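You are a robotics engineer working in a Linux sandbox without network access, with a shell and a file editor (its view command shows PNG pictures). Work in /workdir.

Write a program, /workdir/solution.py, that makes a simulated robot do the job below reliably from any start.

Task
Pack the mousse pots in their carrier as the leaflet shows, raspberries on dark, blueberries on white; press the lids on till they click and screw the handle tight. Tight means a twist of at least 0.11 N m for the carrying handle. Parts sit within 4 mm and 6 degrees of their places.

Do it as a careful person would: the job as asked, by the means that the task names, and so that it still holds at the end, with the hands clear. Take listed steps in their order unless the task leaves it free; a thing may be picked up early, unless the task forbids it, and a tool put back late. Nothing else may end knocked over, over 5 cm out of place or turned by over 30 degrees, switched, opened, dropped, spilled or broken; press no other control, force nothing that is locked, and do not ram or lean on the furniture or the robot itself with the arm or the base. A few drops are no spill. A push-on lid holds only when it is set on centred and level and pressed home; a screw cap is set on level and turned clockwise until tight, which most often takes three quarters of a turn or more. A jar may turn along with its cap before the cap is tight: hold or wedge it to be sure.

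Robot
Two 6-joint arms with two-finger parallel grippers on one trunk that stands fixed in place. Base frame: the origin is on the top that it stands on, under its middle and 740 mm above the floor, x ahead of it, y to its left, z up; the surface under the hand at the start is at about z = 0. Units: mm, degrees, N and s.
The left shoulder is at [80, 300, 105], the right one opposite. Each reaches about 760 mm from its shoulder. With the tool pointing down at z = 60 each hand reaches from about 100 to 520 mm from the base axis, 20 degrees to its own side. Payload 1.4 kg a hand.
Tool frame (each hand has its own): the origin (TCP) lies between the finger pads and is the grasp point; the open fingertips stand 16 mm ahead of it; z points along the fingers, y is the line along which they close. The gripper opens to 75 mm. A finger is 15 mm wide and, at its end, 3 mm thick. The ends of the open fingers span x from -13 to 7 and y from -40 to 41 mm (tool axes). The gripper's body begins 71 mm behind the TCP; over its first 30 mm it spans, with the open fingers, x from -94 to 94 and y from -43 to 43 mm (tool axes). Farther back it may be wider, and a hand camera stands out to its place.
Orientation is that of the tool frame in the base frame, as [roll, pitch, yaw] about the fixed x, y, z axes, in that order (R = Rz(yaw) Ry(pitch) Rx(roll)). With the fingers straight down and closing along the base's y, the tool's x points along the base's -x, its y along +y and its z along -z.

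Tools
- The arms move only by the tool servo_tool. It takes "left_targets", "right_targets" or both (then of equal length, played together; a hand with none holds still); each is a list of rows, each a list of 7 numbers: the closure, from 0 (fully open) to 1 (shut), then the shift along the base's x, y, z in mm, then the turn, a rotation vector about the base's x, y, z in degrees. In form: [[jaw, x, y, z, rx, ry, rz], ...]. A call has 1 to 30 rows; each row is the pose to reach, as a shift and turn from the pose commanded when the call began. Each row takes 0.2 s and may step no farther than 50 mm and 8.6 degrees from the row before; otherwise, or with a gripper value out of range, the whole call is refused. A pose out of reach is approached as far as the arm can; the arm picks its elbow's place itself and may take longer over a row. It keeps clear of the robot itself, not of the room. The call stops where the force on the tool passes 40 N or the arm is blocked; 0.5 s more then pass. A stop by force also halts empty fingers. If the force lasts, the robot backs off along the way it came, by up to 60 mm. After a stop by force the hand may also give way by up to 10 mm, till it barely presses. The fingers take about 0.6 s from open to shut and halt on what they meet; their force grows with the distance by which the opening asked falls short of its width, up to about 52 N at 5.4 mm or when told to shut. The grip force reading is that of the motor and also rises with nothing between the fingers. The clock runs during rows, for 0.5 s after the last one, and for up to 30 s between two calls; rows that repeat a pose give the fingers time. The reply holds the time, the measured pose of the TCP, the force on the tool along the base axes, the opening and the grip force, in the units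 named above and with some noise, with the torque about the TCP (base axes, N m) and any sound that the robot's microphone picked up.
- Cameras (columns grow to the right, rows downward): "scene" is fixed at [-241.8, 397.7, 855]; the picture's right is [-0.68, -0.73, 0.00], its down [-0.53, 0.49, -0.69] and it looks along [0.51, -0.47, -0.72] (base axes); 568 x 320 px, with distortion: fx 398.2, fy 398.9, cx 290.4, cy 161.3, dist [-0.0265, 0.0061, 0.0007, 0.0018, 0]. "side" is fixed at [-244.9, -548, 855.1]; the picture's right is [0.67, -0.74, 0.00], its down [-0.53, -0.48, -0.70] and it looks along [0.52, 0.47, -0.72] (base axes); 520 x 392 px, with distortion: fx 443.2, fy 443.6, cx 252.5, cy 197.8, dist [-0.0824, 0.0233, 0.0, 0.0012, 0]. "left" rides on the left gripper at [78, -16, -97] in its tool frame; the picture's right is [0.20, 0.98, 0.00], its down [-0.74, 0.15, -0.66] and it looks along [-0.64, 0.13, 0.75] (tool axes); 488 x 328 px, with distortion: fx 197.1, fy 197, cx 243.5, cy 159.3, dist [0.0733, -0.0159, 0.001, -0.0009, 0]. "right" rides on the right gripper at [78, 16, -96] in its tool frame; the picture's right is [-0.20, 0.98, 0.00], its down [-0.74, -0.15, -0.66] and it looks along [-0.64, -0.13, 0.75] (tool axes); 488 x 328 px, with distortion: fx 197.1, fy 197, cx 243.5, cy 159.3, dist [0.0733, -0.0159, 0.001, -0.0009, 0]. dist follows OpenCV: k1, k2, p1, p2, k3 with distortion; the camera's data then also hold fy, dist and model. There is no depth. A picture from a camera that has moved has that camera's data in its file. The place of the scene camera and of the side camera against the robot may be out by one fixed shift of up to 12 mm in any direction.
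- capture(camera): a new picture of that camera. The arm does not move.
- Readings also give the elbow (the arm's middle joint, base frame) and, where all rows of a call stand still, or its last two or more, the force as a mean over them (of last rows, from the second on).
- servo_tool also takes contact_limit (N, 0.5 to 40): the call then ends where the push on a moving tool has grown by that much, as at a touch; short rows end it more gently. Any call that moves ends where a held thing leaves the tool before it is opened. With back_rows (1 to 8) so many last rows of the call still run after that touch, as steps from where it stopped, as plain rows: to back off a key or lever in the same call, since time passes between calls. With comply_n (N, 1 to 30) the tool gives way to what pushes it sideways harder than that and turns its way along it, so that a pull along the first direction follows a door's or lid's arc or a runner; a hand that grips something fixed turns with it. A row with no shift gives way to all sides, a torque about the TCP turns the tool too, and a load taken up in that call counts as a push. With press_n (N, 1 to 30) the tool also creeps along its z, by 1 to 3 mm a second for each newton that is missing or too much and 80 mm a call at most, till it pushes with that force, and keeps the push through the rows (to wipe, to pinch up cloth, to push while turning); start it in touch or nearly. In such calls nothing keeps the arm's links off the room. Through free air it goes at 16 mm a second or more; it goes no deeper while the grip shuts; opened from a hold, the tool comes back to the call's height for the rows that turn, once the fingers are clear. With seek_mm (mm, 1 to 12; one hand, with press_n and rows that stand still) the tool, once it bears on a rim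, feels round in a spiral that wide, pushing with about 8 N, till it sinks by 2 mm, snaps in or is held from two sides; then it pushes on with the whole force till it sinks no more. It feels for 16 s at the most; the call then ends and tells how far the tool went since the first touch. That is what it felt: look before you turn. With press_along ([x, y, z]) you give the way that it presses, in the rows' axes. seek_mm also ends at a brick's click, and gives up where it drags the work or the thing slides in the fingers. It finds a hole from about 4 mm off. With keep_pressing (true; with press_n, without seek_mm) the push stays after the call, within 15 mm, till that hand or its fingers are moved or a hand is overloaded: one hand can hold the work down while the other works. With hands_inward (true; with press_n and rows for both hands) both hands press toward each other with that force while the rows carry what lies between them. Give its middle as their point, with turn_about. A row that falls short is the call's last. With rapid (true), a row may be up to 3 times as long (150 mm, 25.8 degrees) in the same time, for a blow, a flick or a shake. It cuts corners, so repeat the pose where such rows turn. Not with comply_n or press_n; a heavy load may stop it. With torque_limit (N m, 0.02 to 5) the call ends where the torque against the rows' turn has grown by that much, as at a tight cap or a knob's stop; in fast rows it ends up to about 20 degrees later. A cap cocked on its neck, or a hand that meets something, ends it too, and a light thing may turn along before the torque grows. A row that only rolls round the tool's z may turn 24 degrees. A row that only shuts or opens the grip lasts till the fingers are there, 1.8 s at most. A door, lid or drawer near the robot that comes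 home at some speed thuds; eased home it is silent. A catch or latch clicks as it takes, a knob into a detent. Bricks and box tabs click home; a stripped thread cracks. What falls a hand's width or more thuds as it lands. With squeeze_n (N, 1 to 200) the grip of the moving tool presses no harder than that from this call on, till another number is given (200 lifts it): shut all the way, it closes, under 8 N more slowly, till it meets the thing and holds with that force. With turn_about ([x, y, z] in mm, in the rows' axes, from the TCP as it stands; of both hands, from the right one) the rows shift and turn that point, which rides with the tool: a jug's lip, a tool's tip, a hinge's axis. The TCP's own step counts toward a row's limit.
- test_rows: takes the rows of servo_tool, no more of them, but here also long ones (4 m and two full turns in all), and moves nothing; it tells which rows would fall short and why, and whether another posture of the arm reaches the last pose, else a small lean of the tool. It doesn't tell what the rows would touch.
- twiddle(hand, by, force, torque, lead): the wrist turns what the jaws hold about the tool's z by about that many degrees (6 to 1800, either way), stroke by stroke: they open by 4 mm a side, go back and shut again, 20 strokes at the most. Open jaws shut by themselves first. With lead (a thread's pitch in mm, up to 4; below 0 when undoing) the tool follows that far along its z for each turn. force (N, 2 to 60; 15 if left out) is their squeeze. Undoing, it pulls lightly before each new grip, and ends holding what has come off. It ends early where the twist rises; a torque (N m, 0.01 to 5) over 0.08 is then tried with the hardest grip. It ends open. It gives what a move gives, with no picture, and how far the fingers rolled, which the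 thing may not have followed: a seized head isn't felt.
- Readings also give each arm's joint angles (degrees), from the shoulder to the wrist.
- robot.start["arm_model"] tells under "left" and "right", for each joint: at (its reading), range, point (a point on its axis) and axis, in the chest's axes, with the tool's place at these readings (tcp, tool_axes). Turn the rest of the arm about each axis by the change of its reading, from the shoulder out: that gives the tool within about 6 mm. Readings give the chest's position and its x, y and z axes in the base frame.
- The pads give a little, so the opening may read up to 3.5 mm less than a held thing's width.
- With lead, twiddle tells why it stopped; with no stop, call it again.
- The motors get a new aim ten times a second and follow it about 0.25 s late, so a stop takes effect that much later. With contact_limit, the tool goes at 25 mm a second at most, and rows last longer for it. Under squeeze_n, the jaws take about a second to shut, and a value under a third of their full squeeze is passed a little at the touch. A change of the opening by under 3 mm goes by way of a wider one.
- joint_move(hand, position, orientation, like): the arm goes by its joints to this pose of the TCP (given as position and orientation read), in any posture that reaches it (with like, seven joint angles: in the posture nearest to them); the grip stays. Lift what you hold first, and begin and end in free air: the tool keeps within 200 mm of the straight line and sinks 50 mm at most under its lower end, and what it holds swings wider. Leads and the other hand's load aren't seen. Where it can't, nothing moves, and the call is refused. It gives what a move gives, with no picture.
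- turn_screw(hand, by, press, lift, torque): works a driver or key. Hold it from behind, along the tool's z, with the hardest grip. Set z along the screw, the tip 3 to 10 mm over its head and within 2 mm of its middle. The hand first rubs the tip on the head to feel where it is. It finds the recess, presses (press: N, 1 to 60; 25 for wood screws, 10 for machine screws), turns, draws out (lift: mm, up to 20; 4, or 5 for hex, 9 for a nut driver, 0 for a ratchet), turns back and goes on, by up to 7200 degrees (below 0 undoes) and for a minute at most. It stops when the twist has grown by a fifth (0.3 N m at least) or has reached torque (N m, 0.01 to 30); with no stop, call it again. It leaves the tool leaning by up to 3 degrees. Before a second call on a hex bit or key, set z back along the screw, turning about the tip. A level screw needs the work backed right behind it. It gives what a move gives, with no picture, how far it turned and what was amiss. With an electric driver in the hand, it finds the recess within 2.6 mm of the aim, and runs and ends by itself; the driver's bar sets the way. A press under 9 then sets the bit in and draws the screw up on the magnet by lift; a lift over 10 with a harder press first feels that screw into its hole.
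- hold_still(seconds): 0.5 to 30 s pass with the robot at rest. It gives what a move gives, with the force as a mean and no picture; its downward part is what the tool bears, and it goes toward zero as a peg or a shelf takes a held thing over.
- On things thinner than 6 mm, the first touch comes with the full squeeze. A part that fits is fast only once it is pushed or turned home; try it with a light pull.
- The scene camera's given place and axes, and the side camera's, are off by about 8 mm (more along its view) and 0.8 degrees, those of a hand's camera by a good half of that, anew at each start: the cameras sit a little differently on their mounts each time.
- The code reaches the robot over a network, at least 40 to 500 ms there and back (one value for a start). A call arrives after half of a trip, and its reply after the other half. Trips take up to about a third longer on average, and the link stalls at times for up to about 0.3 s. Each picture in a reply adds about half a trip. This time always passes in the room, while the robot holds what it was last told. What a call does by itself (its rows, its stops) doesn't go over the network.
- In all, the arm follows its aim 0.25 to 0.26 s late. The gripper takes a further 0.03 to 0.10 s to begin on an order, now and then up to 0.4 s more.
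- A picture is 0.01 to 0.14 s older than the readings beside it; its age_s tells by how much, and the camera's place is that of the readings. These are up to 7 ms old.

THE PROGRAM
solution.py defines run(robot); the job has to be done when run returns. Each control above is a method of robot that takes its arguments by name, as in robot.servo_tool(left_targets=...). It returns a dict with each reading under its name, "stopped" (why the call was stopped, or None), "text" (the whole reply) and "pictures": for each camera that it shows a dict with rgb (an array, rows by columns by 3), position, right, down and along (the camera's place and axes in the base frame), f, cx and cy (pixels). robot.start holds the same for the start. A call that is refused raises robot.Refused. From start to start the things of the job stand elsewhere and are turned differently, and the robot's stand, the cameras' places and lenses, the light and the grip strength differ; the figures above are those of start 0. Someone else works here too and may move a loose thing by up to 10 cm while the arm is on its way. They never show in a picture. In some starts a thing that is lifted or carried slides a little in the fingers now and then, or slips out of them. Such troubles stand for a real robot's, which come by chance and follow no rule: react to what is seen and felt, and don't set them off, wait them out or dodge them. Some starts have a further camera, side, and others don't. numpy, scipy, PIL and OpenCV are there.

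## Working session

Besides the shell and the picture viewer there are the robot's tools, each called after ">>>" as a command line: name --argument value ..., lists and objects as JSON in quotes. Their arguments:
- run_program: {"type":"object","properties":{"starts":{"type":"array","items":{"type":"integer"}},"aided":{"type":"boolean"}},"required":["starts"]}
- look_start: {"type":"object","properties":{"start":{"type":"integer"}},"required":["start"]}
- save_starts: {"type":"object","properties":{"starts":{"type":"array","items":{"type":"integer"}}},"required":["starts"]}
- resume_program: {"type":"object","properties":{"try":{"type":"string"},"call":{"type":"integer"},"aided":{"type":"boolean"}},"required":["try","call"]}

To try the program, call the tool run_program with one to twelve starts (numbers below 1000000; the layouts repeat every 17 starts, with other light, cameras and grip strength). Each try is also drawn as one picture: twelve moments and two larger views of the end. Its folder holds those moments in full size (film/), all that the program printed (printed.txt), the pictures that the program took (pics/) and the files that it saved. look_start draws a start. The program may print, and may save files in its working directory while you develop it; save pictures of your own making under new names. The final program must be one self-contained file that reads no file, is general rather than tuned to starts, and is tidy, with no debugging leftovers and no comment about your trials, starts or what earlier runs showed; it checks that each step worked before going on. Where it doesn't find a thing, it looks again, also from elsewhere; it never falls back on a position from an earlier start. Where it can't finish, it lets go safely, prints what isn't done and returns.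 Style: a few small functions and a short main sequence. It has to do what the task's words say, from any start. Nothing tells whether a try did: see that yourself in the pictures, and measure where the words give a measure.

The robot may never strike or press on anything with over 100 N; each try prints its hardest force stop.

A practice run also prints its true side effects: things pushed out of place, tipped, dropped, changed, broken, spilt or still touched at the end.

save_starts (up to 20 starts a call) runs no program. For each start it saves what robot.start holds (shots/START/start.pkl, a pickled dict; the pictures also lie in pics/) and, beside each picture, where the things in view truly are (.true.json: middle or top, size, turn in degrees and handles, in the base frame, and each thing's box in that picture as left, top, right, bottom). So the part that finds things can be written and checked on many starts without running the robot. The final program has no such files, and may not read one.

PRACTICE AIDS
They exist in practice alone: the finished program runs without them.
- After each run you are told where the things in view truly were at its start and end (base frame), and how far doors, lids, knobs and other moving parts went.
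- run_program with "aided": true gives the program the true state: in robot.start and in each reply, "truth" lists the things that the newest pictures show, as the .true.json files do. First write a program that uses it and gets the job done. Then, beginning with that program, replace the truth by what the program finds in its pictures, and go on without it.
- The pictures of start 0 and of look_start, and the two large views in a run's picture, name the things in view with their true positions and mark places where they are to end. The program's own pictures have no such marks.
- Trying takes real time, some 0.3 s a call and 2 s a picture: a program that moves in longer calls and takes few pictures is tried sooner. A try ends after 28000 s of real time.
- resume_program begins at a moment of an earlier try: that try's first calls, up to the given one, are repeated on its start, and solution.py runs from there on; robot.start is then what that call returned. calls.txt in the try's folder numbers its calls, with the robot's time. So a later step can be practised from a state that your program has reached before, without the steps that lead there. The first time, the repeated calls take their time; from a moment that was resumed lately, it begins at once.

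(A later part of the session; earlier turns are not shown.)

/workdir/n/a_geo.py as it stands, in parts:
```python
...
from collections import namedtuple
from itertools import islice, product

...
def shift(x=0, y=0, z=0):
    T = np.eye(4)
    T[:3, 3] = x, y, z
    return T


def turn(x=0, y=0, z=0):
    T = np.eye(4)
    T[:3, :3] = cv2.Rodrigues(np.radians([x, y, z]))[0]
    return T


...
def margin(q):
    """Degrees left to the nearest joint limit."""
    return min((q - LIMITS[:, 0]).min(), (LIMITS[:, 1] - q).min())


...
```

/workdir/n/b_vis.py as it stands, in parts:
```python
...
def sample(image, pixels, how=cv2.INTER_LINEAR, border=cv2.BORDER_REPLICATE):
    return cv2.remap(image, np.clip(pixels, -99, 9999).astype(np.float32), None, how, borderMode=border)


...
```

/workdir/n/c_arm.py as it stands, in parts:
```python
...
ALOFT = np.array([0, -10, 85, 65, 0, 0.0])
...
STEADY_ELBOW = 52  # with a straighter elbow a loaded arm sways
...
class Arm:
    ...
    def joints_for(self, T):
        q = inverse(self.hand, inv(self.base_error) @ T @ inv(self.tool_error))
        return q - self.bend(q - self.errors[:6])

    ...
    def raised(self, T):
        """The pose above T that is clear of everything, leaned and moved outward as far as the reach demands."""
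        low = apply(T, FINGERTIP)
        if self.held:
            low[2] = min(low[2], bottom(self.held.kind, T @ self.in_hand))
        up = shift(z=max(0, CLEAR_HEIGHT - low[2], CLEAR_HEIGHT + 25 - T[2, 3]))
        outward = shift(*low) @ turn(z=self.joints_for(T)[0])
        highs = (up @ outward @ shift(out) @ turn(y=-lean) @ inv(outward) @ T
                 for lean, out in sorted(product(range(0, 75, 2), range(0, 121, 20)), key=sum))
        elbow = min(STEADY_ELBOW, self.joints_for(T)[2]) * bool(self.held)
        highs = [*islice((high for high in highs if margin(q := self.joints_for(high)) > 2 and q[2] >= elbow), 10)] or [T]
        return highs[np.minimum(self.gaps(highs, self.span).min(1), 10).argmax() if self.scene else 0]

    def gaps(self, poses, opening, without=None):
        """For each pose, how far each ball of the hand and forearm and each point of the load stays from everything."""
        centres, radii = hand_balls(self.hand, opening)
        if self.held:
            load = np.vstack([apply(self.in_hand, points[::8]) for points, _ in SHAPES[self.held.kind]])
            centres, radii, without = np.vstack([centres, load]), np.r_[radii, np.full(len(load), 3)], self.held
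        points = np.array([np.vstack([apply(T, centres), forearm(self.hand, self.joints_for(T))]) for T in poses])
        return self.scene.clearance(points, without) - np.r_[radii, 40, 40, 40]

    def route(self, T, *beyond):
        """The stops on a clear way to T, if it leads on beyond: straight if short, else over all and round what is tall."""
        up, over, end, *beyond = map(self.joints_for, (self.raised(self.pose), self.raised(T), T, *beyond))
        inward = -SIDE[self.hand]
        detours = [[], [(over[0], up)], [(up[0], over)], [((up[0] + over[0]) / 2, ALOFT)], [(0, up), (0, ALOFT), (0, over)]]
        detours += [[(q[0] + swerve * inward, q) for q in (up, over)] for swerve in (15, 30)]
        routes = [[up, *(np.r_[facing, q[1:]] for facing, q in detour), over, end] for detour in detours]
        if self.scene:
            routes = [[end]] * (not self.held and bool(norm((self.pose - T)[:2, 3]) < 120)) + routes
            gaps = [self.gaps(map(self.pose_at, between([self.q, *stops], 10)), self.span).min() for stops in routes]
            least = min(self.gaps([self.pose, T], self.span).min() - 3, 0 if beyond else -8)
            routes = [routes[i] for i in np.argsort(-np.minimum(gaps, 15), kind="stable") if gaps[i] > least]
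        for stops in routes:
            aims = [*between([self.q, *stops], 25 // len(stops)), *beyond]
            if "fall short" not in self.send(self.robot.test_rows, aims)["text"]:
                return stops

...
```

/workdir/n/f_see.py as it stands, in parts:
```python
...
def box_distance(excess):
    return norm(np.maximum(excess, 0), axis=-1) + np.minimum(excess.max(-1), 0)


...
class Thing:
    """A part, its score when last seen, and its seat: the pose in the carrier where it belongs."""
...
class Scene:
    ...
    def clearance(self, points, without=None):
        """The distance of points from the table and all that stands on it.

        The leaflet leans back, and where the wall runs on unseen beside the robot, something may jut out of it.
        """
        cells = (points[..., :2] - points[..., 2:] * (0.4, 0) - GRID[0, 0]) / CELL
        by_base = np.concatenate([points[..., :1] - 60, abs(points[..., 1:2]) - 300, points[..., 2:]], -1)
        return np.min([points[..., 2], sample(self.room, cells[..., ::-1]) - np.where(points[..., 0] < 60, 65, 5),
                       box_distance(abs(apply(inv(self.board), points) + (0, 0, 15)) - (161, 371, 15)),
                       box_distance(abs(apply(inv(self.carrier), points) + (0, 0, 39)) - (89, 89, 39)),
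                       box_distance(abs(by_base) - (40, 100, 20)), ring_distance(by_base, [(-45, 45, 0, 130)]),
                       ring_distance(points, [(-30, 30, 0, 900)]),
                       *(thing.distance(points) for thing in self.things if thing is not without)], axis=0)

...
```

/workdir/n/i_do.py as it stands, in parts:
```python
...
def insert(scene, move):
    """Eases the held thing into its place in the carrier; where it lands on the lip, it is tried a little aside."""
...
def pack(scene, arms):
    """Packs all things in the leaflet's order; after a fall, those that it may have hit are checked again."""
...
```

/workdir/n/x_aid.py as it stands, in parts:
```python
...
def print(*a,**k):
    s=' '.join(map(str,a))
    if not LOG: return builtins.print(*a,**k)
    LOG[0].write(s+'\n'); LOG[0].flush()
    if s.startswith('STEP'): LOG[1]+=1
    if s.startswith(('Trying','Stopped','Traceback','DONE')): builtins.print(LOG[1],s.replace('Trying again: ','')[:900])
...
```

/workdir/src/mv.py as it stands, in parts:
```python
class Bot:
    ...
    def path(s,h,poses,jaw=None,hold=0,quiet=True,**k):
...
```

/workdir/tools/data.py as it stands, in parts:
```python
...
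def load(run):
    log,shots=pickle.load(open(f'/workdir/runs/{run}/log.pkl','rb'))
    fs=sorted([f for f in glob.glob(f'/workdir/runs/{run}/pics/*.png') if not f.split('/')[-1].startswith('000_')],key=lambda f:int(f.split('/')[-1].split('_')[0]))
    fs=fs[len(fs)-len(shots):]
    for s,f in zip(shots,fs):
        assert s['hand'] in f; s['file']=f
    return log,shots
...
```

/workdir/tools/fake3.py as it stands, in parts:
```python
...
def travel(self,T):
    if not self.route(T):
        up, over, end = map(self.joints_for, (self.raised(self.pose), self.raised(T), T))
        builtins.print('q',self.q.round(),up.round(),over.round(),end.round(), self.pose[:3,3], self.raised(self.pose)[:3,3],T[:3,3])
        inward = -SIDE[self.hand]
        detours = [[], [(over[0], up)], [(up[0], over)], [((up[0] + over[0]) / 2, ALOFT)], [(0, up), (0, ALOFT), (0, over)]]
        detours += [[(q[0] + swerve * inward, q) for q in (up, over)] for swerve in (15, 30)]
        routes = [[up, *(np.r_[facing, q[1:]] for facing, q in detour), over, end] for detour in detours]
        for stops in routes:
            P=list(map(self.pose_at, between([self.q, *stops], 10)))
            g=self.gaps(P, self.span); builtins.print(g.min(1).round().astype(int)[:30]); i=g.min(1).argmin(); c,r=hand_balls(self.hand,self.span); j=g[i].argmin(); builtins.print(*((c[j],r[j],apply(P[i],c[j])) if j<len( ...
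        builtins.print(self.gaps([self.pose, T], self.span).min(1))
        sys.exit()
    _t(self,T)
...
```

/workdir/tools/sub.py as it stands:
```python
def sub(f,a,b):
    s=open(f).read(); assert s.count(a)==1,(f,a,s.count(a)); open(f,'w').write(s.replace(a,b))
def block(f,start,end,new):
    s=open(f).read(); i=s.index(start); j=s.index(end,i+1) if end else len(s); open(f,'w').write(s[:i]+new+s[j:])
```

View /workdir/v/a.png

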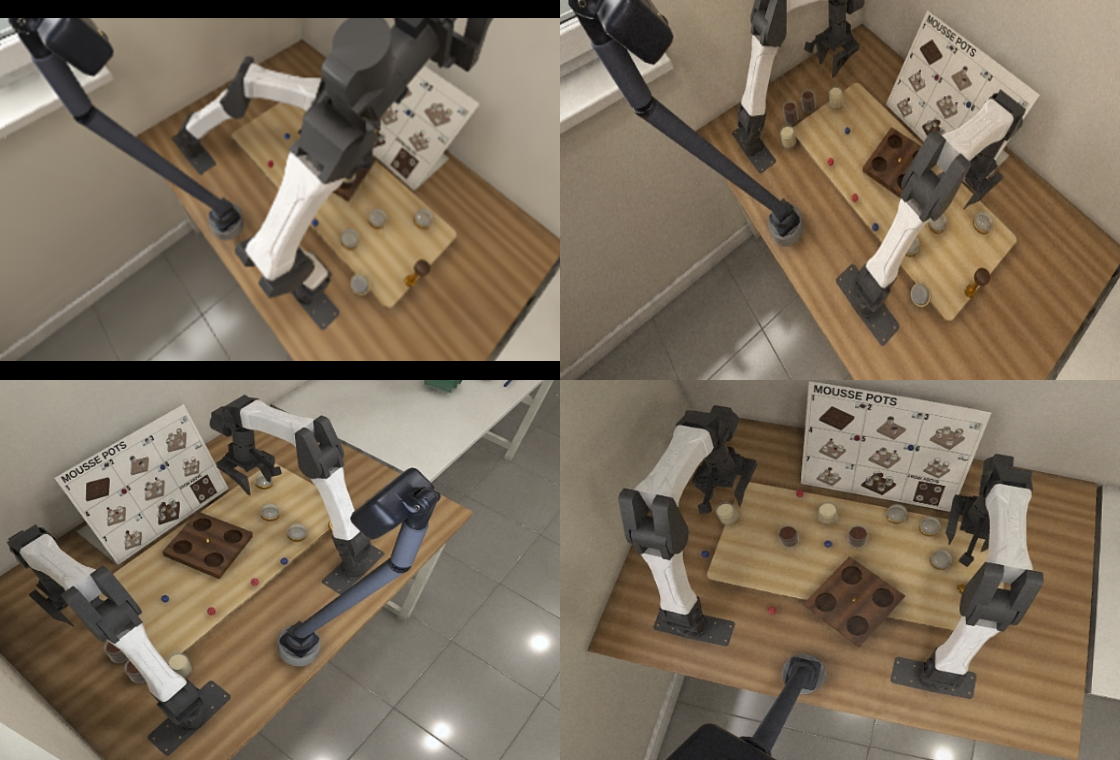

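```bash
cd /workdir && export OMP_NUM_THREADS=1 OPENBLAS_NUM_THREADS=1 && cat > /tmp/e.py <<'E'
import sys; sys.path.insert(0,'tools')
from sub import *
sub('n/f_see.py','points[..., 0] < 60, 65','points[..., 0] < 15, 65')
sub('n/f_see.py','beside the robot, something','behind the robot, something')
f='n/c_arm.py'
block(f,'        highs = (up @ outward','    def gaps(self','''        elbow = min(STEADY_ELBOW, self.joints_for(T)[2]) * bool(self.held)
        best, widest = T, -np.inf
        for lean, out in sorted(product(range(0, 75, 3), range(0, 151, 25)), key=sum):
            high = up @ outward @ shift(out) @ turn(y=-lean) @ inv(outward) @ T
            q = self.joints_for(high)
            if margin(q) > 2 and q[2] >= elbow:
                gap = self.gaps([high], self.span).min() if self.scene else np.inf
                if gap > 10:
                    return high
                if gap > widest:
                    best, widest = high, gap
        return best

''')
sub(f,'''(not self.held and bool(norm((self.pose - T)[:2, 3]) < 120))''','''bool(norm((self.pose - T)[:2, 3]) < (15 if self.held else 120))''')
sub('n/a_geo.py','import islice, product','import product')
E
python3 /tmp/e.py && ./mk && (python3 tools/fake3.py 16 > /tmp/a16 2>&1 & python3 tools/fake3.py 11 > /tmp/a11 2>&1; wait; cat /tmp/a16 /tmp/a11 | cut -c1-260)
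```

```text
q [-70. -20. 131.  41. -10.  17.] [-70. -33. 125.  45. -10.  17.] [  0. -20.  50.  30.  -0.   0.] [  0. -20.  50.  30.  -0.   0.] [131.    52.12  88.22] [129.87  55.26 172.58] [282.63 299.73 677.61]
[  2   2   3   3   4   5   6   8  10  12 -32 -26 -17  -6   6  19  33  48  64  73  73  73  73  73  73  73  73  73  73  73]
[  3.14 411.34 388.38]
[  2   2   3   3   4   5   6   8  10  12 -33 -25 -16  -5   7  20  34  49  64  75  79  79  79  79  79  78  77  76  74  73]
[  2.86 411.89 325.2 ]
[  2   2   3   3   4   5   6   8  10  12   7   6   6   8  12  19  19  20  22  24 -30 -22 -13  -3   9  22  35  50  64  73]
[  4.4  408.88 383.08]
[  2   2   3   3   4   5   6   8  10  12 -28 -18  -8   2  12  22  31 100 108 115 113  51  51  52  54  56  61  66  72  73]
[ 13.44 406.79 330.98]
[  2   2   3   3   4   5   6   8  10  12 -33 -25 -16  -5   7  20  34  49  64  75  79  79  79  79  79  78  77  76  74  73]
[  2.86 411.89 325.2 ]
[  2   2   3   3   4   5   6   8  10  12   9   7   6   6   7   7   7   8   7   7  -6   2 -35 -28 -19  -8   4  18  32  47]
[  4.23 414.14 392.37]
[  2   2   3   3   4   5   6   8  10  12   7   6   7   8   7   5   4   0  -4  -8  -8 -13 -15   1 -37 -29 -20  -9   4  18]
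[  5.85 415.96 393.19]
[ 2.01 73.  ]
14 the handle doesn't get tight.
14 the handle doesn't get tight.
14 Stopped: the handle doesn't get tight. Not done: tightening the handle.
```

```bash
cd /workdir && export OMP_NUM_THREADS=1 OPENBLAS_NUM_THREADS=1 && python3 - <<'E'
import json,numpy as np
c=json.load(open('shots/13/pics/000_scene.json')); 
for u,v in ((112.6,48),(112,58),(0,100)):
    d=np.array(c['along'])+np.array(c['right'])*(u-c['cx'])/c['f']+np.array(c['down'])*(v-c['cy'])/c['f']; p=np.array(c['position'])
    print([(p+d*(y-p[1])/d[1]).round() for y in (420,440,460)])
E
cat > /tmp/e.py <<'E'
import sys; sys.path.insert(0,'tools')
from sub import *
f='n/f_see.py'
sub(f,'''        return np.min([points[..., 2], sample(self.room, cells[..., ::-1]) - np.where(points[..., 0] < 15, 65, 5),
''','''        room = sample(self.room, cells[..., ::-1]) - 5
        return np.min([points[..., 2], room, box_distance(np.stack([points[..., 0] + 45, room - 60], -1)),
''')
sub(f,'something may jut out of it','a sill may jut out of it')
f='n/c_arm.py'
sub(f,'''        detours = [[], [(over[0], up)], [(up[0], over)], [((up[0] + over[0]) / 2, ALOFT)], [(0, up), (0, ALOFT), (0, over)]]
''','''        detours = [[], [(over[0], up)], [(up[0], over)], [((up[0] + over[0]) / 2, ALOFT)],
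                   [(up[0], ALOFT), (over[0], ALOFT)], [(0, up), (0, ALOFT), (0, over)]]
''')
sub(f,'0 if beyond else -8)','0 if beyond else -8 if self.held else -15)')
E
python3 /tmp/e.py && ./mk && (python3 tools/fake3.py 16 > /tmp/a16 2>&1 & python3 tools/fake3.py 13 > /tmp/a11 2>&1; wait; cat /tmp/a16 /tmp/a11 | cut -c1-260)
```

```text
[array([-46., 420., 297.]), array([-44., 440., 284.]), array([-41., 460., 270.])]
[array([-61., 420., 271.]), array([-59., 440., 257.]), array([-56., 460., 243.])]
[array([-339.,  420.,  293.]), array([-343.,  440.,  279.]), array([-347.,  460.,  266.])]
14 the handle doesn't get tight.
14 the handle doesn't get tight.
14 Stopped: the handle doesn't get tight. Not done: tightening the handle.
14 the handle doesn't get tight.
14 the handle doesn't get tight.
14 Stopped: the handle doesn't get tight. Not done: tightening the handle.
```

```bash
cd /workdir
./mk
```

```text
(no output)
```

>>> run_program --starts '[2,4,6,8,9,11,12,14,15,16]' --aided true

```text
start 2: the simulator could not run this start; take another

start 4: the simulator could not run this start; take another

start 6: the simulator could not run this start; take another

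start 8: the program ran to its end; ended at 1872 s after 1317 calls; force stops 0; side effects: none; picture: runs/026_start8/film.png
truly, at the start (base frame, mm): pot carrier middle [330.0, -92.0, 33.0], turned -87.0 degrees; dark mousse pot middle [392.0, 200.0, 44.0], turned 44.0 degrees; raspberry middle [341.0, 104.0, 25.0], turned -50.0 degrees; white mousse pot middle [559.0, 209.0, 26.0], turned 92.0 degrees; blueberry middle [203.0, 8.0, 24.0], turned 172.0 degrees; white mousse pot middle [219.0, 241.0, 44.0], turned -109.0 degrees; blueberry middle [353.0, 297.0, 10.0], turned 6.0 degrees; dark mousse pot middle [164.0, -87.0, 29.0], turned -138.0 degrees; raspberry middle [332.0, -242.0, 25.0], turned -51.0 degrees; dome lid middle [480.0, -245.0, 31.0], turned 7.0 degrees; dome lid middle [251.0, -335.0, 31.0], turned -55.0 degrees; dome lid middle [266.0, -234.0, 31.0], turned -22.0 degrees; dome lid middle [180.0, -225.0, 25.0], turned -7.0 degrees; carrying handle middle [510.0, -371.0, 72.0], turned 152.0 degrees; maple board middle [350.0, -91.0, 8.0], turned -87.0 degrees; mousse pot leaflet middle [652.0, -130.0, 133.0], turned -90.0 degrees
truly, at the end (base frame, mm): pot carrier middle [330.0, -91.0, 33.0], turned -88.0 degrees; dark mousse pot middle [375.0, -41.0, 52.0], turned 9.0 degrees; raspberry middle [282.0, -145.0, 83.0], turned -72.0 degrees; white mousse pot middle [278.0, -45.0, 52.0], turned 178.0 degrees; blueberry middle [279.0, -46.0, 82.0], turned 174.0 degrees; white mousse pot middle [380.0, -139.0, 52.0], turned -138.0 degrees; blueberry middle [380.0, -138.0, 82.0], turned 132.0 degrees; dark mousse pot middle [282.0, -142.0, 52.0], turned -165.0 degrees; raspberry middle [375.0, -40.0, 83.0], turned -19.0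 degrees; dome lid middle [278.0, -45.0, 89.0], turned 55.0 degrees; dome lid middle [375.0, -41.0, 89.0], turned 8.0 degrees; dome lid middle [282.0, -142.0, 89.0], turned -39.0 degrees; dome lid middle [380.0, -139.0, 89.0], turned 19.0 degrees; carrying handle middle [330.0, -91.0, 96.0], turned -156.0 degrees
8 the blueberry doesn't sit in its place.
14 DONE

start 9: the program ran to its end; ended at 3533 s after 2458 calls; force stops 0; side effects: none; picture: runs/026_start9/film.png
truly, at the start (base frame, mm): pot carrier middle [306.0, 5.0, 33.0], turned -180.0 degrees; dark mousse pot middle [336.0, 189.0, 44.0], turned -40.0 degrees; raspberry middle [177.0, 111.0, 10.0], turned 102.0 degrees; white mousse pot middle [130.0, 192.0, 26.0], turned -87.0 degrees; blueberry middle [265.0, 423.0, 10.0], turned -169.0 degrees; white mousse pot middle [372.0, 393.0, 44.0], turned -17.0 degrees; blueberry middle [166.0, 357.0, 9.0], turned 54.0 degrees; dark mousse pot middle [290.0, 337.0, 44.0], turned 119.0 degrees; raspberry middle [182.0, 305.0, 10.0], turned 121.0 degrees; dome lid middle [471.0, -122.0, 31.0], turned 152.0 degrees; dome lid middle [482.0, 28.0, 31.0], turned 79.0 degrees; dome lid middle [407.0, -319.0, 31.0], turned 83.0 degrees; dome lid middle [238.0, -130.0, 31.0], turned 103.0 degrees; carrying handle middle [479.0, -276.0, 72.0], turned 66.0 degrees; maple board middle [353.0, 40.0, 8.0], turned -90.0 degrees; mousse pot leaflet middle [636.0, 52.0, 133.0], turned -92.0 degrees
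truly, at the end (base frame, mm): pot carrier middle [306.0, 5.0, 33.0], turned -180.0 degrees; dark mousse pot middle [356.0, -45.0, 52.0], turned -78.0 degrees; raspberry middle [355.0, -43.0, 83.0], turned 124.0 degrees; white mousse pot middle [257.0, -45.0, 52.0], turned 70.0 degrees; blueberry middle [265.0, 423.0, 10.0], turned -169.0 degrees; white mousse pot middle [354.0, 54.0, 52.0], turned -78.0 degrees; blueberry middle [166.0, 357.0, 9.0], turned 54.0 degrees; dark mousse pot middle [256.0, 53.0, 52.0], turned 55.0 degrees; raspberry middle [182.0, 305.0, 10.0], turned 121.0 degrees; dome lid middle [471.0, -122.0, 31.0], turned 152.0 degrees; dome lid middle [482.0, 28.0, 31.0], turned 79.0 degrees; dome lid middle [407.0, -319.0, 31.0], turned 83.0 degrees; dome lid middle [238.0, -130.0, 31.0], turned 103.0 degrees; carrying handle middle [479.0, -276.0, 72.0], turned 66.0 degrees
5 the raspberry doesn't sit in its place.
5 the raspberry doesn't sit in its place.
6 the fingers missed the raspberry.
6 the fingers missed the raspberry.
6 the fingers missed the raspberry.
6 the fingers missed the raspberry.
6 the fingers missed the raspberry.
6 the fingers missed the raspberry.
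6 the fingers missed the raspberry.
6 the fingers missed the raspberry.
6 the fingers missed the raspberry.
6 the fingers missed the raspberry.
6 the fingers missed the raspberry.
6 the fingers missed the raspberry.
6 the fingers missed the raspberry.
6 the fingers missed the raspberry.
6 the fingers missed the raspberry.
6 the fingers missed the raspberry.
6 the fingers missed the raspberry.
6 the fingers missed the raspberry.
6 the fingers missed the raspberry.
6 the fingers missed the raspberry.
6 Stopped: a raspberry could not be packed. Not done: raspberry, blueberry, blueberry, lid, lid, lid, lid, handle, tightening the handle.

start 11: the program ran to its end; ended at 1483 s after 1024 calls; force stops 0; side effects: none; picture: runs/026_start11/film.png
truly, at the start (base frame, mm): pot carrier middle [214.0, -72.0, 33.0], turned 153.0 degrees; dark mousse pot middle [353.0, 129.0, 44.0], turned 134.0 degrees; raspberry middle [500.0, 140.0, 25.0], turned -105.0 degrees; white mousse pot middle [444.0, 49.0, 44.0], turned 52.0 degrees; blueberry middle [361.0, 29.0, 24.0], turned -77.0 degrees; white mousse pot middle [385.0, 304.0, 44.0], turned -62.0 degrees; blueberry middle [264.0, 335.0, 9.0], turned -111.0 degrees; dark mousse pot middle [392.0, -41.0, 44.0], turned -150.0 degrees; raspberry middle [146.0, 120.0, 10.0], turned -90.0 degrees; dome lid middle [259.0, -405.0, 31.0], turned -37.0 degrees; dome lid middle [473.0, -216.0, 31.0], turned 42.0 degrees; dome lid middle [379.0, -260.0, 31.0], turned -135.0 degrees; dome lid middle [492.0, -125.0, 31.0], turned 148.0 degrees; carrying handle middle [335.0, -365.0, 31.0], turned -152.0 degrees; maple board middle [353.0, -60.0, 8.0], turned -90.0 degrees; mousse pot leaflet middle [640.0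, -60.0, 133.0], turned -90.0 degrees
truly, at the end (base frame, mm): pot carrier middle [214.0, -72.0, 33.0], turned 153.0 degrees; dark mousse pot middle [193.0, -7.0, 52.0], turned 103.0 degrees; raspberry middle [235.0, -140.0, 83.0], turned -151.0 degrees; white mousse pot middle [278.0, -51.0, 52.0], turned 24.0 degrees; blueberry middle [147.0, -94.0, 82.0], turned -105.0 degrees; white mousse pot middle [147.0, -94.0, 52.0], turned -137.0 degrees; blueberry middle [274.0, -51.0, 82.0], turned 144.0 degrees; dark mousse pot middle [235.0, -139.0, 52.0], turned -146.0 degrees; raspberry middle [196.0, -6.0, 83.0], turned 172.0 degrees; dome lid middle [147.0, -94.0, 89.0], turned 43.0 degrees; dome lid middle [278.0, -51.0, 89.0], turned 81.0 degrees; dome lid middle [193.0, -7.0, 89.0], turned -76.0 degrees; dome lid middle [235.0, -139.0, 89.0], turned 179.0 degrees; carrying handle middle [335.0, -363.0, 31.0], turned -152.0 degrees
13 Traceback (most recent call last):
  File "solution.py", line 1371, in run
    pack(scene, arms)
    ~~~~^^^^^^^^^^^^^
  File "solution.py", line 1285, in pack
    bring(scene, arms, thing)
    ~~~~~^^^^^^^^^^^^^^^^^^^^
  File "solution.py", line 1263, in bring
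    insert(scene, move)
    ~~~~~~^^^^^^^^^^^^^
  File "solution.py", line 1185, in insert
    sight_seat(scene, [arm.look()], seat)
    ~~~~~~~~~~^^^^^^^^^^^^^^^^^^^^^^^^^^^
  File "solution.py", line 1107, in sight_seat
    seen, score = best_fit(views, shape, [scene.carrier], LEVEL)
                  ~~~~~~~~^^^^^^^^^^^^^^^^^^^^^^^^^^^^^^^^^^^^^^
  File "solution.py", line 289, in best_fit
    return max((fit(views, shape, guess, spread, axes, reaches)
                for guess in guesses for reaches in ((12, 7, 4, 2, 2), (4, 2, 2))), key=lambda result: result[1])
  File "solution.py", line 289, in <genexpr>
    return max((fit

start 12: the program ran to its end; ended at 1571 s after 1142 calls; force stops 0; side effects: none; picture: runs/026_start12/film.png
truly, at the start (base frame, mm): pot carrier middle [333.0, -60.0, 33.0], turned -90.0 degrees; dark mousse pot middle [274.0, 294.0, 44.0], turned -45.0 degrees; raspberry middle [161.0, 110.0, 10.0], turned 22.0 degrees; white mousse pot middle [494.0, 14.0, 44.0], turned -54.0 degrees; blueberry middle [202.0, 328.0, 9.0], turned -114.0 degrees; white mousse pot middle [199.0, -16.0, 44.0], turned 159.0 degrees; blueberry middle [455.0, 287.0, 24.0], turned -21.0 degrees; dark mousse pot middle [379.0, 244.0, 44.0], turned 112.0 degrees; raspberry middle [180.0, 206.0, 10.0], turned 27.0 degrees; dome lid middle [316.0, -229.0, 31.0], turned 116.0 degrees; dome lid middle [455.0, -402.0, 31.0], turned 110.0 degrees; dome lid middle [234.0, -204.0, 31.0], turned 95.0 degrees; dome lid middle [250.0, -361.0, 31.0], turned -176.0 degrees; carrying handle middle [508.0, -334.0, 72.0], turned 178.0 degrees; maple board middle [353.0, -60.0, 8.0], turned -90.0 degrees; mousse pot leaflet middle [648.0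, -53.0, 133.0], turned -91.0 degrees
truly, at the end (base frame, mm): pot carrier middle [333.0, -60.0, 33.0], turned -90.0 degrees; dark mousse pot middle [283.0, -110.0, 52.0], turned -107.0 degrees; raspberry middle [381.0, -12.0, 83.0], turned 1.0 degrees; white mousse pot middle [381.0, -110.0, 52.0], turned -66.0 degrees; blueberry middle [379.0, -111.0, 82.0], turned 95.0 degrees; white mousse pot middle [283.0, -12.0, 52.0], turned 166.0 degrees; blueberry middle [282.0, -11.0, 82.0], turned -72.0 degrees; dark mousse pot middle [381.0, -12.0, 52.0], turned 79.0 degrees; raspberry middle [285.0, -110.0, 83.0], turned 23.0 degrees; dome lid middle [283.0, -110.0, 89.0], turned 127.0 degrees; dome lid middle [283.0, -12.0, 89.0], turned 136.0 degrees; dome lid middle [381.0, -12.0, 89.0], turned 118.0 degrees; dome lid middle [381.0, -110.0, 89.0], turned -131.0 degrees; carrying handle middle [333.0, -60.0, 96.0], turned -148.0 degrees
6 the raspberry doesn't sit in its place.
14 DONE

start 14: the program ran to its end; ended at 2227 s after 1759 calls; force stops 0; side effects: none; picture: runs/026_start14/film.png
truly, at the start (base frame, mm): pot carrier middle [276.0, -62.0, 33.0], turned 173.0 degrees; dark mousse pot middle [488.0, 118.0, 44.0], turned -174.0 degrees; raspberry middle [323.0, 208.0, 25.0], turned 178.0 degrees; white mousse pot middle [336.0, 272.0, 44.0], turned -97.0 degrees; blueberry middle [521.0, 180.0, 10.0], turned 5.0 degrees; white mousse pot middle [121.0, 97.0, 26.0], turned 92.0 degrees; blueberry middle [274.0, 157.0, 24.0], turned -46.0 degrees; dark mousse pot middle [201.0, 236.0, 44.0], turned -77.0 degrees; raspberry middle [410.0, 194.0, 25.0], turned 30.0 degrees; dome lid middle [460.0, -73.0, 31.0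], turned -71.0 degrees; dome lid middle [391.0, -327.0, 31.0], turned -119.0 degrees; dome lid middle [478.0, -166.0, 31.0], turned 75.0 degrees; dome lid middle [263.0, -234.0, 31.0], turned -51.0 degrees; carrying handle middle [186.0, -214.0, 72.0], turned -61.0 degrees; maple board middle [342.0, -77.0, 8.0], turned -92.0 degrees; mousse pot leaflet middle [650.0, -76.0, 133.0], turned -89.0 degrees
truly, at the end (base frame, mm): pot carrier middle [276.0, -62.0, 33.0], turned 173.0 degrees; dark mousse pot middle [318.0, -116.0, 52.0], turned 130.0 degrees; raspberry middle [318.0, -116.0, 83.0], turned 140.0 degrees; white mousse pot middle [220.0, -106.0, 52.0], turned -160.0 degrees; blueberry middle [521.0, 180.0, 10.0], turned 5.0 degrees; white mousse pot middle [329.0, -18.0, 52.0], turned -171.0 degrees; blueberry middle [219.0, -105.0, 82.0], turned -75.0 degrees; dark mousse pot middle [232.0, -8.0, 52.0], turned -146.0 degrees; raspberry middle [232.0, -7.0, 83.0], turned 23.0 degrees; dome lid middle [460.0, -73.0, 31.0], turned -71.0 degrees; dome lid middle [391.0, -327.0, 31.0], turned -119.0 degrees; dome lid middle [478.0, -166.0, 31.0], turned 75.0 degrees; dome lid middle [263.0, -234.0, 31.0], turned -51.0 degrees; carrying handle middle [186.0, -214.0, 72.0], turned -61.0 degrees
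2 what looked like a dark pot is none.
5 the raspberry doesn't sit in its place.
8 there is no way to grip the blueberry.
8 there is no way to grip the blueberry.
8 there is no way to grip the blueberry.
8 there is no way to grip the blueberry.
8 there is no way to grip the blueberry.
8 there is no way to grip the blueberry.
8 there is no way to grip the blueberry.
8 there is no way to grip the blueberry.
8 there is no way to grip the blueberry.
8 there is no way to grip the blueberry.
8 there is no way to grip the blueberry.
8 there is no way to grip the blueberry.
8 there is no way to grip the blueberry.
8 there is no way to grip the blueberry.
8 there is no way to grip the blueberry.
8 there is no way to grip the blueberry.
8 there is no way to grip the blueberry.
8 there is no way to grip the blueberry.
8 there is no way to grip the blueberry.
8 there is no way to grip the blueberry.
8 Stopped: a blueberry could not be packed. Not done: blueberry, lid, lid, lid, lid, handle, tightening the handle.

start 15: the program ran to its end; ended at 3739 s after 2447 calls; force stops 0; side effects: none; picture: runs/026_start15/film.png
truly, at the start (base frame, mm): pot carrier middle [333.0, 39.0, 33.0], turned -90.0 degrees; dark mousse pot middle [214.0, 440.0, 35.0], turned 72.0 degrees; raspberry middle [498.0, 144.0, 25.0], turned 170.0 degrees; white mousse pot middle [168.0, 228.0, 29.0], turned 0.0 degrees; blueberry middle [370.0, 190.0, 24.0], turned -127.0 degrees; white mousse pot middle [385.0, 395.0, 44.0], turned -103.0 degrees; blueberry middle [529.0, 279.0, 9.0], turned -148.0 degrees; dark mousse pot middle [158.0, 315.0, 29.0], turned 70.0 degrees; raspberry middle [313.0, 443.0, 10.0], turned 118.0 degrees; dome lid middle [415.0, -304.0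, 31.0], turned -161.0 degrees; dome lid middle [349.0, -181.0, 31.0], turned -166.0 degrees; dome lid middle [196.0, 60.0, 31.0], turned 91.0 degrees; dome lid middle [502.0, -268.0, 31.0], turned 18.0 degrees; carrying handle middle [165.0, -120.0, 57.0], turned 27.0 degrees; maple board middle [353.0, 39.0, 8.0], turned -90.0 degrees; mousse pot leaflet middle [630.0, 34.0, 133.0], turned -90.0 degrees
truly, at the end (base frame, mm): pot carrier middle [332.0, 41.0, 33.0], turned -91.0 degrees; dark mousse pot middle [382.0, 88.0, 52.0], turned -20.0 degrees; raspberry middle [470.0, 364.0, 25.0], turned -80.0 degrees; white mousse pot middle [284.0, 89.0, 52.0], turned -47.0 degrees; blueberry middle [370.0, 190.0, 24.0], turned -127.0 degrees; white mousse pot middle [381.0, -8.0, 52.0], turned -158.0 degrees; blueberry middle [529.0, 279.0, 9.0], turned -148.0 degrees; dark mousse pot middle [274.0, 0.0, 57.0], turned -119.0 degrees; raspberry middle [381.0, 87.0, 83.0], turned 45.0 degrees; dome lid middle [414.0, -304.0, 31.0], turned -161.0 degrees; dome lid middle [349.0, -181.0, 31.0], turned -166.0 degrees; dome lid middle [196.0, 60.0, 31.0], turned 91.0 degrees; dome lid middle [502.0, -267.0, 31.0], turned 18.0 degrees; carrying handle middle [165.0, -120.0, 57.0], turned 27.0 degrees
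2 the dark pot is no longer where it was.
6 the raspberry doesn't sit in its place.
6 the raspberry doesn't go into its place.
6 the raspberry doesn't sit in its place.
6 the fingers missed the raspberry.
6 the raspberry doesn't go into its place.
6 the raspberry doesn't sit in its place.
6 the raspberry doesn't go into its place.
6 the raspberry doesn't sit in its place.
6 the raspberry doesn't sit in its place.
6 Stopped: a raspberry could not be packed. Not done: raspberry, blueberry, blueberry, lid, lid, lid, lid, handle, tightening the handle.

start 16: the program ran to its end; ended at 1607 s after 1121 calls; force stops 0; side effects: none; picture: runs/026_start16/film.png
truly, at the start (base frame, mm): pot carrier middle [333.0, -60.0, 33.0], turned -90.0 degrees; dark mousse pot middle [512.0, 217.0, 44.0], turned -145.0 degrees; raspberry middle [246.0, 305.0, 25.0], turned 10.0 degrees; white mousse pot middle [421.0, 113.0, 44.0], turned 29.0 degrees; blueberry middle [317.0, 303.0, 24.0], turned 133.0 degrees; white mousse pot middle [130.0, 48.0, 26.0], turned 90.0 degrees; blueberry middle [306.0, 139.0, 24.0], turned -145.0 degrees; dark mousse pot middle [417.0, 304.0, 44.0], turned 76.0 degrees; raspberry middle [501.0, -45.0, 25.0], turned -140.0 degrees; dome lid middle [218.0, -203.0, 31.0], turned 34.0 degrees; dome lid middle [459.0, -204.0, 31.0], turned -102.0 degrees; dome lid middle [472.0, -118.0, 31.0], turned 167.0 degrees; dome lid middle [327.0, -243.0, 31.0], turned 160.0 degrees; carrying handle middle [452.0, -361.0, 72.0], turned 85.0 degrees; maple board middle [353.0, -60.0, 8.0], turned -90.0 degrees; mousse pot leaflet middle [648.0, -58.0, 133.0], turned -90.0 degrees
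truly, at the end (base frame, mm): pot carrier middle [331.0, -59.0, 33.0], turned -98.0 degrees; dark mousse pot middle [275.0, -102.0, 52.0], turned 162.0 degrees; raspberry middle [276.0, -102.0, 83.0], turned -79.0 degrees; white mousse pot middle [372.0, -115.0, 52.0], turned -1.0 degrees; blueberry middle [370.0, -115.0, 82.0], turned 76.0 degrees; white mousse pot middle [288.0, -5.0, 52.0], turned 159.0 degrees; blueberry middle [286.0, -6.0, 82.0], turned -173.0 degrees; dark mousse pot middle [385.0, -17.0, 52.0], turned 5.0 degrees; raspberry middle [385.0, -16.0, 83.0], turned -164.0 degrees; dome lid middle [385.0, -17.0, 89.0], turned -4.0 degrees; dome lid middle [372.0, -115.0, 89.0], turned -88.0 degrees; dome lid middle [288.0, -5.0, 89.0], turned 176.0 degrees; dome lid middle [275.0, -102.0, 89.0], turned 176.0 degrees; carrying handle middle [331.0, -59.0, 96.0], turned 127.0 degrees
1 the dark pot slipped out of the fingers.
14 DONE
```

```bash
cd /workdir; grep -A40 Traceback runs/026_start11/log.txt | tail -22; HIDE="carrier s" W=190 ./lg 026_start9 6 | head -50
```

```text
    return max((fit(views, shape, guess, spread, axes, reaches)
                for guess in guesses for reaches in ((12, 7, 4, 2, 2), (4, 2, 2))), key=lambda result: result[1])
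  File "solution.py", line 289, in <genexpr>
    return max((fit(views, shape, guess, spread, axes, reaches)
                ~~~^^^^^^^^^^^^^^^^^^^^^^^^^^^^^^^^^^^^^^^^^^^^
  File "solution.py", line 273, in fit
    edges = [view.edges(shape, T @ shift(*d), reach) for view, d in zip(views, slack)]
             ~~~~~~~~~~^^^^^^^^^^^^^^^^^^^^^^^^^^^^^
  File "solution.py", line 242, in edges
    spots, pixels, normals, colours = self.contours(shape, T)
                                      ~~~~~~~~~~~~~^^^^^^^^^^
  File "solution.py", line 237, in contours
    seen = sample(self.free, pixels[None], cv2.INTER_NEAREST, cv2.BORDER_CONSTANT)[0] > 0
           ~~~~~~^^^^^^^^^^^^^^^^^^^^^^^^^^^^^^^^^^^^^^^^^^^^^^^^^^^^^^^^^^^^^^^^^
  File "solution.py", line 260, in sample
    return cv2.remap(image, np.clip(pixels, -99, 9999).astype(np.float32), None, how, borderMode=border)
           ~~~~~~~~~^^^^^^^^^^^^^^^^^^^^^^^^^^^^^^^^^^^^^^^^^^^^^^^^^^^^^^^^^^^^^^^^^^^^^^^^^^^^^^^^^^^^
cv2.error: OpenCV(4.12.0) /io/opencv/modules/imgproc/src/imgwarp.cpp:1713: error: (-215:Assertion failed) dst.cols < SHRT_MAX && dst.rows < SHRT_MAX && src.cols < SHRT_MAX && src.rows < SHRT_MAX in function 'remap'


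  #1016 t1464 entry [-0.5 -0.1 -0.1  0.2  0.1  0.2] F [-1.3, 1.0, -0.4] w 34.0 snaps 4
  #1017 t1465 set [-0.4  0.3  0.7  0.2  0.1 -0.2] F [0.5, 0.8, 0.4] w 34.0 snaps 4
STEP raspberry [-49. 49.] 808
 v103 seen [181.1 304.8 10.6] T0.0 s0.84 | err [-0.9 -0.2 0.6] T0
 axis 0.74 0.58 0 0
 plan left cost 4.0 lean 5 room 12 inset 4 goal [256. 52. 73.] tip 0 n 8 [ 7. -25. 147. 56. -0. -21.] [-50. 15. 94. 68. -2. 1.]
 v104 hover [182.4 304.6 11.1] T0.0 s0.85 | err [ 0.4 -0.4 1.1] T0
 #882 t1117 entry [ 0. -0.1 -0.2 0. 0.1 0.3] F [-0.5, 1.0, 0.3] w 31.7 
 ! #883 stopped in row 8 (left hand): touch
 ! #884 stopped in row 3 (left hand): touch
 #885 t1122 round [-2.3 -0.4 8.4 -0.1 0.7 -0. ] F [-1.0, 0.2, 0.1] w 31.7 
 #885 t1122 grip [-2.3 -0.4 8.4 -0.1 0.7 -0. ] F [-1.0, 0.2, 0.1] w 31.7 
Trying again: the fingers missed the raspberry.
 v110 seen [181.3 304.9 10.7] T0.0 s0.83 | err [-0.7 -0.1 0.7] T0
 axis 0.76 0.62 0 0
 plan left cost 11.5 lean -20 room 14 inset 2 goal [255. 51. 73.] tip 0 n 2 [ 2. 5. 131. 66. -2. 3.] [-32. 17. 99. 73. -22. -70.]
 v111 hover [180.2 304. 11. ] T0.0 s0.87 | err [-1.8 -1. 1. ] T0
 #949 t1219 entry [ 0.1 -0.1 -0.5 0.1 0.2 -0.2] F [-0.2, -0.1, 0.1] w 34.6 
 ! #950 stopped in row 8 (left hand): touch
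 ! #951 stopped in row 2 (left hand): touch
 #953 t1225 PUSH [-2.8 -0. 4.4 -0.1 0.8 0. ] F [1.8, 0.6, 7.3] w 34.6 
 #954 t1226 round [0.5 0.9 6. 0. 0.1 0.2] F [-0.5, -0.6, -1.2] w 34.6 
 #954 t1226 grip [0.5 0.9 6. 0. 0.1 0.2] F [-0.5, -0.6, -1.2] w 34.6 
Trying again: the fingers missed the raspberry.
 v117 seen [181. 304.4 10.7] T0.0 s0.84 | err [-1. -0.6 0.7] T0
 axis 0.78 0.63 0 0
 plan left cost 12.2 lean -20 room 14 inset 2 goal [256. 51. 73.] tip 0 n 2 [ 2. 5. 131. 66. -2. 3.] [-32. 17. 99. 73. -22. -70.]
 v118 hover [179.9 304.2 11.1] T0.0 s0.85 | err [-2.1 -0.8 1.1] T0
 #1017 t1328 entry [ 0.4 -0.3 0.2 0.1 -0.3 -0.1] F [0.5, -0.8, 0.3] w 34.6 
 #1020 t1333 PUSH [ 0.9 0.1 6.1 -0. -0.1 0.2] F [1.3, 1.0, 5.6] w 34.4 
 #1021 t1334 round [-0.2 0.7 7. -0.1 0.2 0.4] F [-0.1, 0.5, -0.3] w 34.6 
 #1021 t1334 grip [-0.2 0.7 7. -0.1 0.2 0.4] F [-0.1, 0.5, -0.3] w 34.6 
Trying again: the fingers missed the raspberry.
 v124 seen [181.2 304.8 10.6] T0.0 s0.84 | err [-0.8 -0.2 0.6] T0
 axis 0.75 0.61 0 0
 plan left cost -2.2 lean 5 room 12 inset 4 goal [256. 51. 73.] tip 0 n 7 [ 7. -25. 147. 56. -0. -21.] [-50. 15. 94. 68. -2. 1.]
 v125 hover [182.2 304.8 10.9] T0.0 s0.87 | err [ 0.2 -0.2 0.9] T0
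 #1105 t1458 entry [ 0.2 -0.3 -0.5 -0. 0.1 -0.1] F [-0.8, -0.1, -0.7] w 31.5 
 ! #1106 stopped in row 8 (left hand): touch
 ! #1107 stopped in row 3 (left hand): touch
 #1109 t1464 PUSH [-1.8 -0.4 4.7 -0.1 0. 0.2] F [-1.1, 0.4, 6.8] w 31.5 
 #1110 t1465 round [-1.8 0.1 6.9 -0.1 -0.5 0.2] F [0.0, 0.2, 0.0] w 31.5 
 #1110 t1465 grip [-1.8 0.1 6.9 -0.1 -0.5 0.2] F [0.0, 0.2, 0.0] w 31.5 
Trying again: the fingers missed the raspberry.
 v131 seen [181.1 304.7 10.6] T0.0 s0.84 | err [-0.9 -0.3 0.6] T0
 axis 0.76 0.59 0 0
 plan left cost 1.1 lean 5 room 12 inset 4 goal [255. 51. 73.] tip 0 n 7 [ 7. -25. 147. 56. -0. -21.] [-50. 15. 94. 68. -2. 1.]
 v132 hover [182.6 305.2 11. ] T0.0 s0.87 | err [0.6 0.2 1. ] T0
 #1199 t1589 entry [ 0.3 -0. -0.4 -0.1 0.2 0.4] F [-0.1, -0.3, 0.2] w 31.9 
 ! #1200 stopped in row 8 (left hand): touch
 ! #1201 stopped in row 3 (left hand): touch
 #1202 t1594 round [-1.4 -0.5 9.2 -0. 0.6 -0.2] F [-0.4, -0.1, -0.6] w 31.9 
```

```bash
cd /workdir && W=170 ./lg 026_start15 2 | tail -22;  W=170 ./lg 026_start15 6 | head -50
```

```text
STEP dark pot [-49. 49.] 196
 v34 seen [166.2 322.9 29.4] T0.0 s0.65 | err [8.2 7.9 0.4] T0
 plan left cost 1.7 lean 5 room 22 inset 0 goal [286. -11. 23.] tip 0 n 6 [ 23. -33. 145. 62. 1. -28.] [-55. 29. 79. 65. -2. 4.]
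 v35 gone [166.2 322.9 29.4] T0.0 s0.11 | err [8.2 7.9 0.4] T0
Trying again: the dark pot is no longer where it was.
 v38 seen [157.3 313.7 29.3] T0.0 s0.67 | err [-0.7 -1.3 0.3] T0
 plan left cost 4.7 lean -5 room 22 inset 0 goal [285. -11. 23.] tip 0 n 9 [ 26. -25. 144. 66. -3. -26.] [-62. 31. 78. 71. 3. 57.]
 v39 hover [156. 313.1 29.3] T0.0 s0.85 | err [-2. -1.9 0.3] T0
 #271 t417 grip [ 0.3 0.1 0.3 0.2 -0.4 0. ] F [-0.6, 0.2, 0.4] w 51.5 
 v40 gripped [156.2 313. 29.3] T0.0 s0.85 | err [-1.8 -2. 0.3] T0
 local s0.99 [285.42 -10.95 23.74] [-0.16 0.11 -0.08]
 v42 held 0.74/0.74 [ 0.9 0.2 -0.6 0. 0.7 0. ] [283.1 -7.7 94.7] T1.0 s0.85 | err [ 1.1 -0.7 0.7] T0
 local s0.91 [284.13 -10.19 24.29] [-0.36 0.23 -0.02]
 #290 t446 lip [-1. 0.7 10.1 0.2 0.1 -0.1] F [0.0, -0.9, -1.3] w 51.5 
 #291 t448 down [-0.1 1.1 -0.4 -0. -0.1 0.2] F [-0.3, -0.6, 2.6] w 51.5 
 v43 seat [284.4 -8.9 52. ] T0.0 s0.65 | err [2.4 0.1 0. ] T0
 local s0.00 [285.6 -9.56 24.17] [0. 0. 0.]
 off 1.4 true [-2. 1.] z52.0 T0
STEP raspberry [-49. 49.] 477
 v75 seen [499. 143.7 25. ] T0.0 s0.70 | err [ 1. -0.3 -0. ] T0
 axis 0.65 0.45 0 0
 plan left cost 3.5 lean 20 room 22 inset 0 goal [284. -11. 73.] tip 0 n 7 [-20. 34. 80. 45. 2. -11.] [-55. 14. 96. 49. -0. -5.]
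 v76 hover [499.1 142.8 24.8] T0.0 s0.76 | err [ 1.1 -1.2 -0.2] T0
 #524 t798 grip [ 0.3 -0.3 -0.6 0.2 0.1 0. ] F [0.5, -0.3, 2.1] w 20.8 
 v77 gripped [499.1 142.6 24.8] T0.0 s0.76 | err [ 1.1 -1.4 -0.2] T0
 local s0.65 [283.98 -10.98 73.19] [-1.19 0.76 -0.03]
 v79 held 0.66/0.64 [ 0.5 0.1 -0.5 0. 0. -0. ] [284.8 -12. 130.3] T0.2 s0.76 | err [ 1.8 -2. 2.3] T0
 local s0.59 [285.08 -11.03 73.41] [-1.07 0.76 -0.07]
 #538 t816 lip [ 0. 0.3 2. -0.1 -0.1 0.1] F [-0.1, 0.6, -0.1] w 20.8 
 #540 t818 down [-0.5 -0.4 1.3 -0.1 0. -0. ] F [-0.1, 1.0, 1.3] w 20.8 
 v82 seat [290. -16.5 83.8] T0.0 s0.74 | err [ 2. -1.5 0.8] T0
 local s0.57 [284.54 -10.38 73.58] [-0.73 0.44 0.35]
 off 8.2 true [ 6. -6.] z83.0 T0
Trying again: the raspberry doesn't sit in its place.
 v88 seen [288.7 -16.3 83.9] T0.0 s0.71 | err [ 0.7 -1.3 0.9] T0
 axis 0.63 0.51 0 0
 plan right cost 2.4 lean 20 room 22 inset 0 goal [285. -10. 73.] tip 0 n 19 [ 53. 9. 100. 47. -1. 5.] [ 54. 10. 100. 47. 2. -3.]
 v89 hover [289.2 -15.2 84.5] T0.0 s0.75 | err [ 1.2 -0.2 1.5] T0
 #613 t939 grip [ 1.6 -0.3 0.9 -0.2 -0.6 0.3] F [-0.1, -1.1, -0.3] w 22.8 
 v90 gripped [290.3 -16.2 84.5] T0.0 s0.75 | err [ 1.3 -1.2 0.5] T1
 local s0.03 [284.17 -7.94 73.06] [-0.29 0.79 0.04]
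 v92 held 0.77/0.76 [ 0.6 1.1 -0.1 0. -0. -0. ] [283.7 -8.4 126.5] T0.6 s0.75 | err [ 1.7 -1.4 1.5] T1
 local s-0.01 [286.12 -8.1 73.49] [1.23 0.34 0.07]
 ! #630 stopped in row 4 (right hand): touch
 ! #631 stopped in row 4 (right hand): touch
 #632 t960 MISS [ 4.1 -2.2 13. 0.3 -1.5 -0.3] F [0.7, -0.3, 0.8] w 23.0 
 v93 held 0.73/0.71 [ 0.4 -0.1 -1.3 0. -0. -0. ] [284.6 -8.3 126.9] T0.7 s0.75 | err [ 0.6 -0.3 1.9] T22
 local s0.10 [283.64 -6.82 73.01] [-1.09 1.73 -0.1 ]
 #637 t966 PUSH [ 2.7 2.5 3.7 0.7 -1. -0.1] F [1.2, -1.3, 5.6] w 21.8 
 ! #639 stopped in row 3 (right hand): touch
 ! #640 stopped in row 5 (right hand): touch
 #641 t972 MISS [-2.5 -3.9 15.5 -1.1 0.8 0.1] F [-0.3, -1.1, -0.2] w 21.8 
 v94 held 0.72/0.72 [ 0.2 -0.4 0.6 -0. -0. 0. ] [286.6 -8.6 127.6] T0.3 s0.75 | err [ 1.6 -0.6 0.6] T30
 local s-0.02 [286.7 -8.74 73.25] [0.42 0.59 0.04]
 ! #651 stopped in row 3 (right hand): touch
 #653 t986 MISS [-0.3 -3.1 9. -0.1 0.7 -0.3] F [-1.2, -0.6, 0.8] w 21.8 
 v95 held 0.71/0.71 [ 0.2 -0.6 0.9 -0. 0. -0. ] [288.3 -10. 128.5] T0.6 s0.75 | err [1.3 0. 0.5] T30
 local s-0.01 [285.66 -7.97 73. ] [0.6 0.79 0.02]
 ! #663 stopped in row 3 (right hand): touch
 ! #664 stopped in row 3 (right hand): touch
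 #665 t1000 MISS [ 0.1 -1.5 11. -0.5 0. -0.1] F [0.3, -2.1, 0.0] w 21.8 
 v96 held 0.74/0.74 [ 0.4 -0.3 0.7 -0. 0. -0. ] [284.4 -8.1 126. ] T0.9 s0.75 | err [ 0.4 -1.1 1. ] T30
 local s-0.01 [285.87 -8.09 73.31] [0.68 0.74 0.02]
 ! #675 stopped in row 4 (right hand): touch
 ! #676 stopped in row 4 (right hand): touch
 #677 t1014 MISS [-2.3 -1.4 13. -0.3 0.1 0.2] F [0.7, -1.2, 0.0] w 21.8 
 v97 held 0.70/0.71 [ 0.2 -0.6 1. -0. 0. 0. ] [284.9 -6.3 127.1] T0.1 s0.75 | err [-0.1 -0.3 0.1] T30
 local s-0.01 [285.56 -8.2 73.06] [0.79 0.48 0.03]
```

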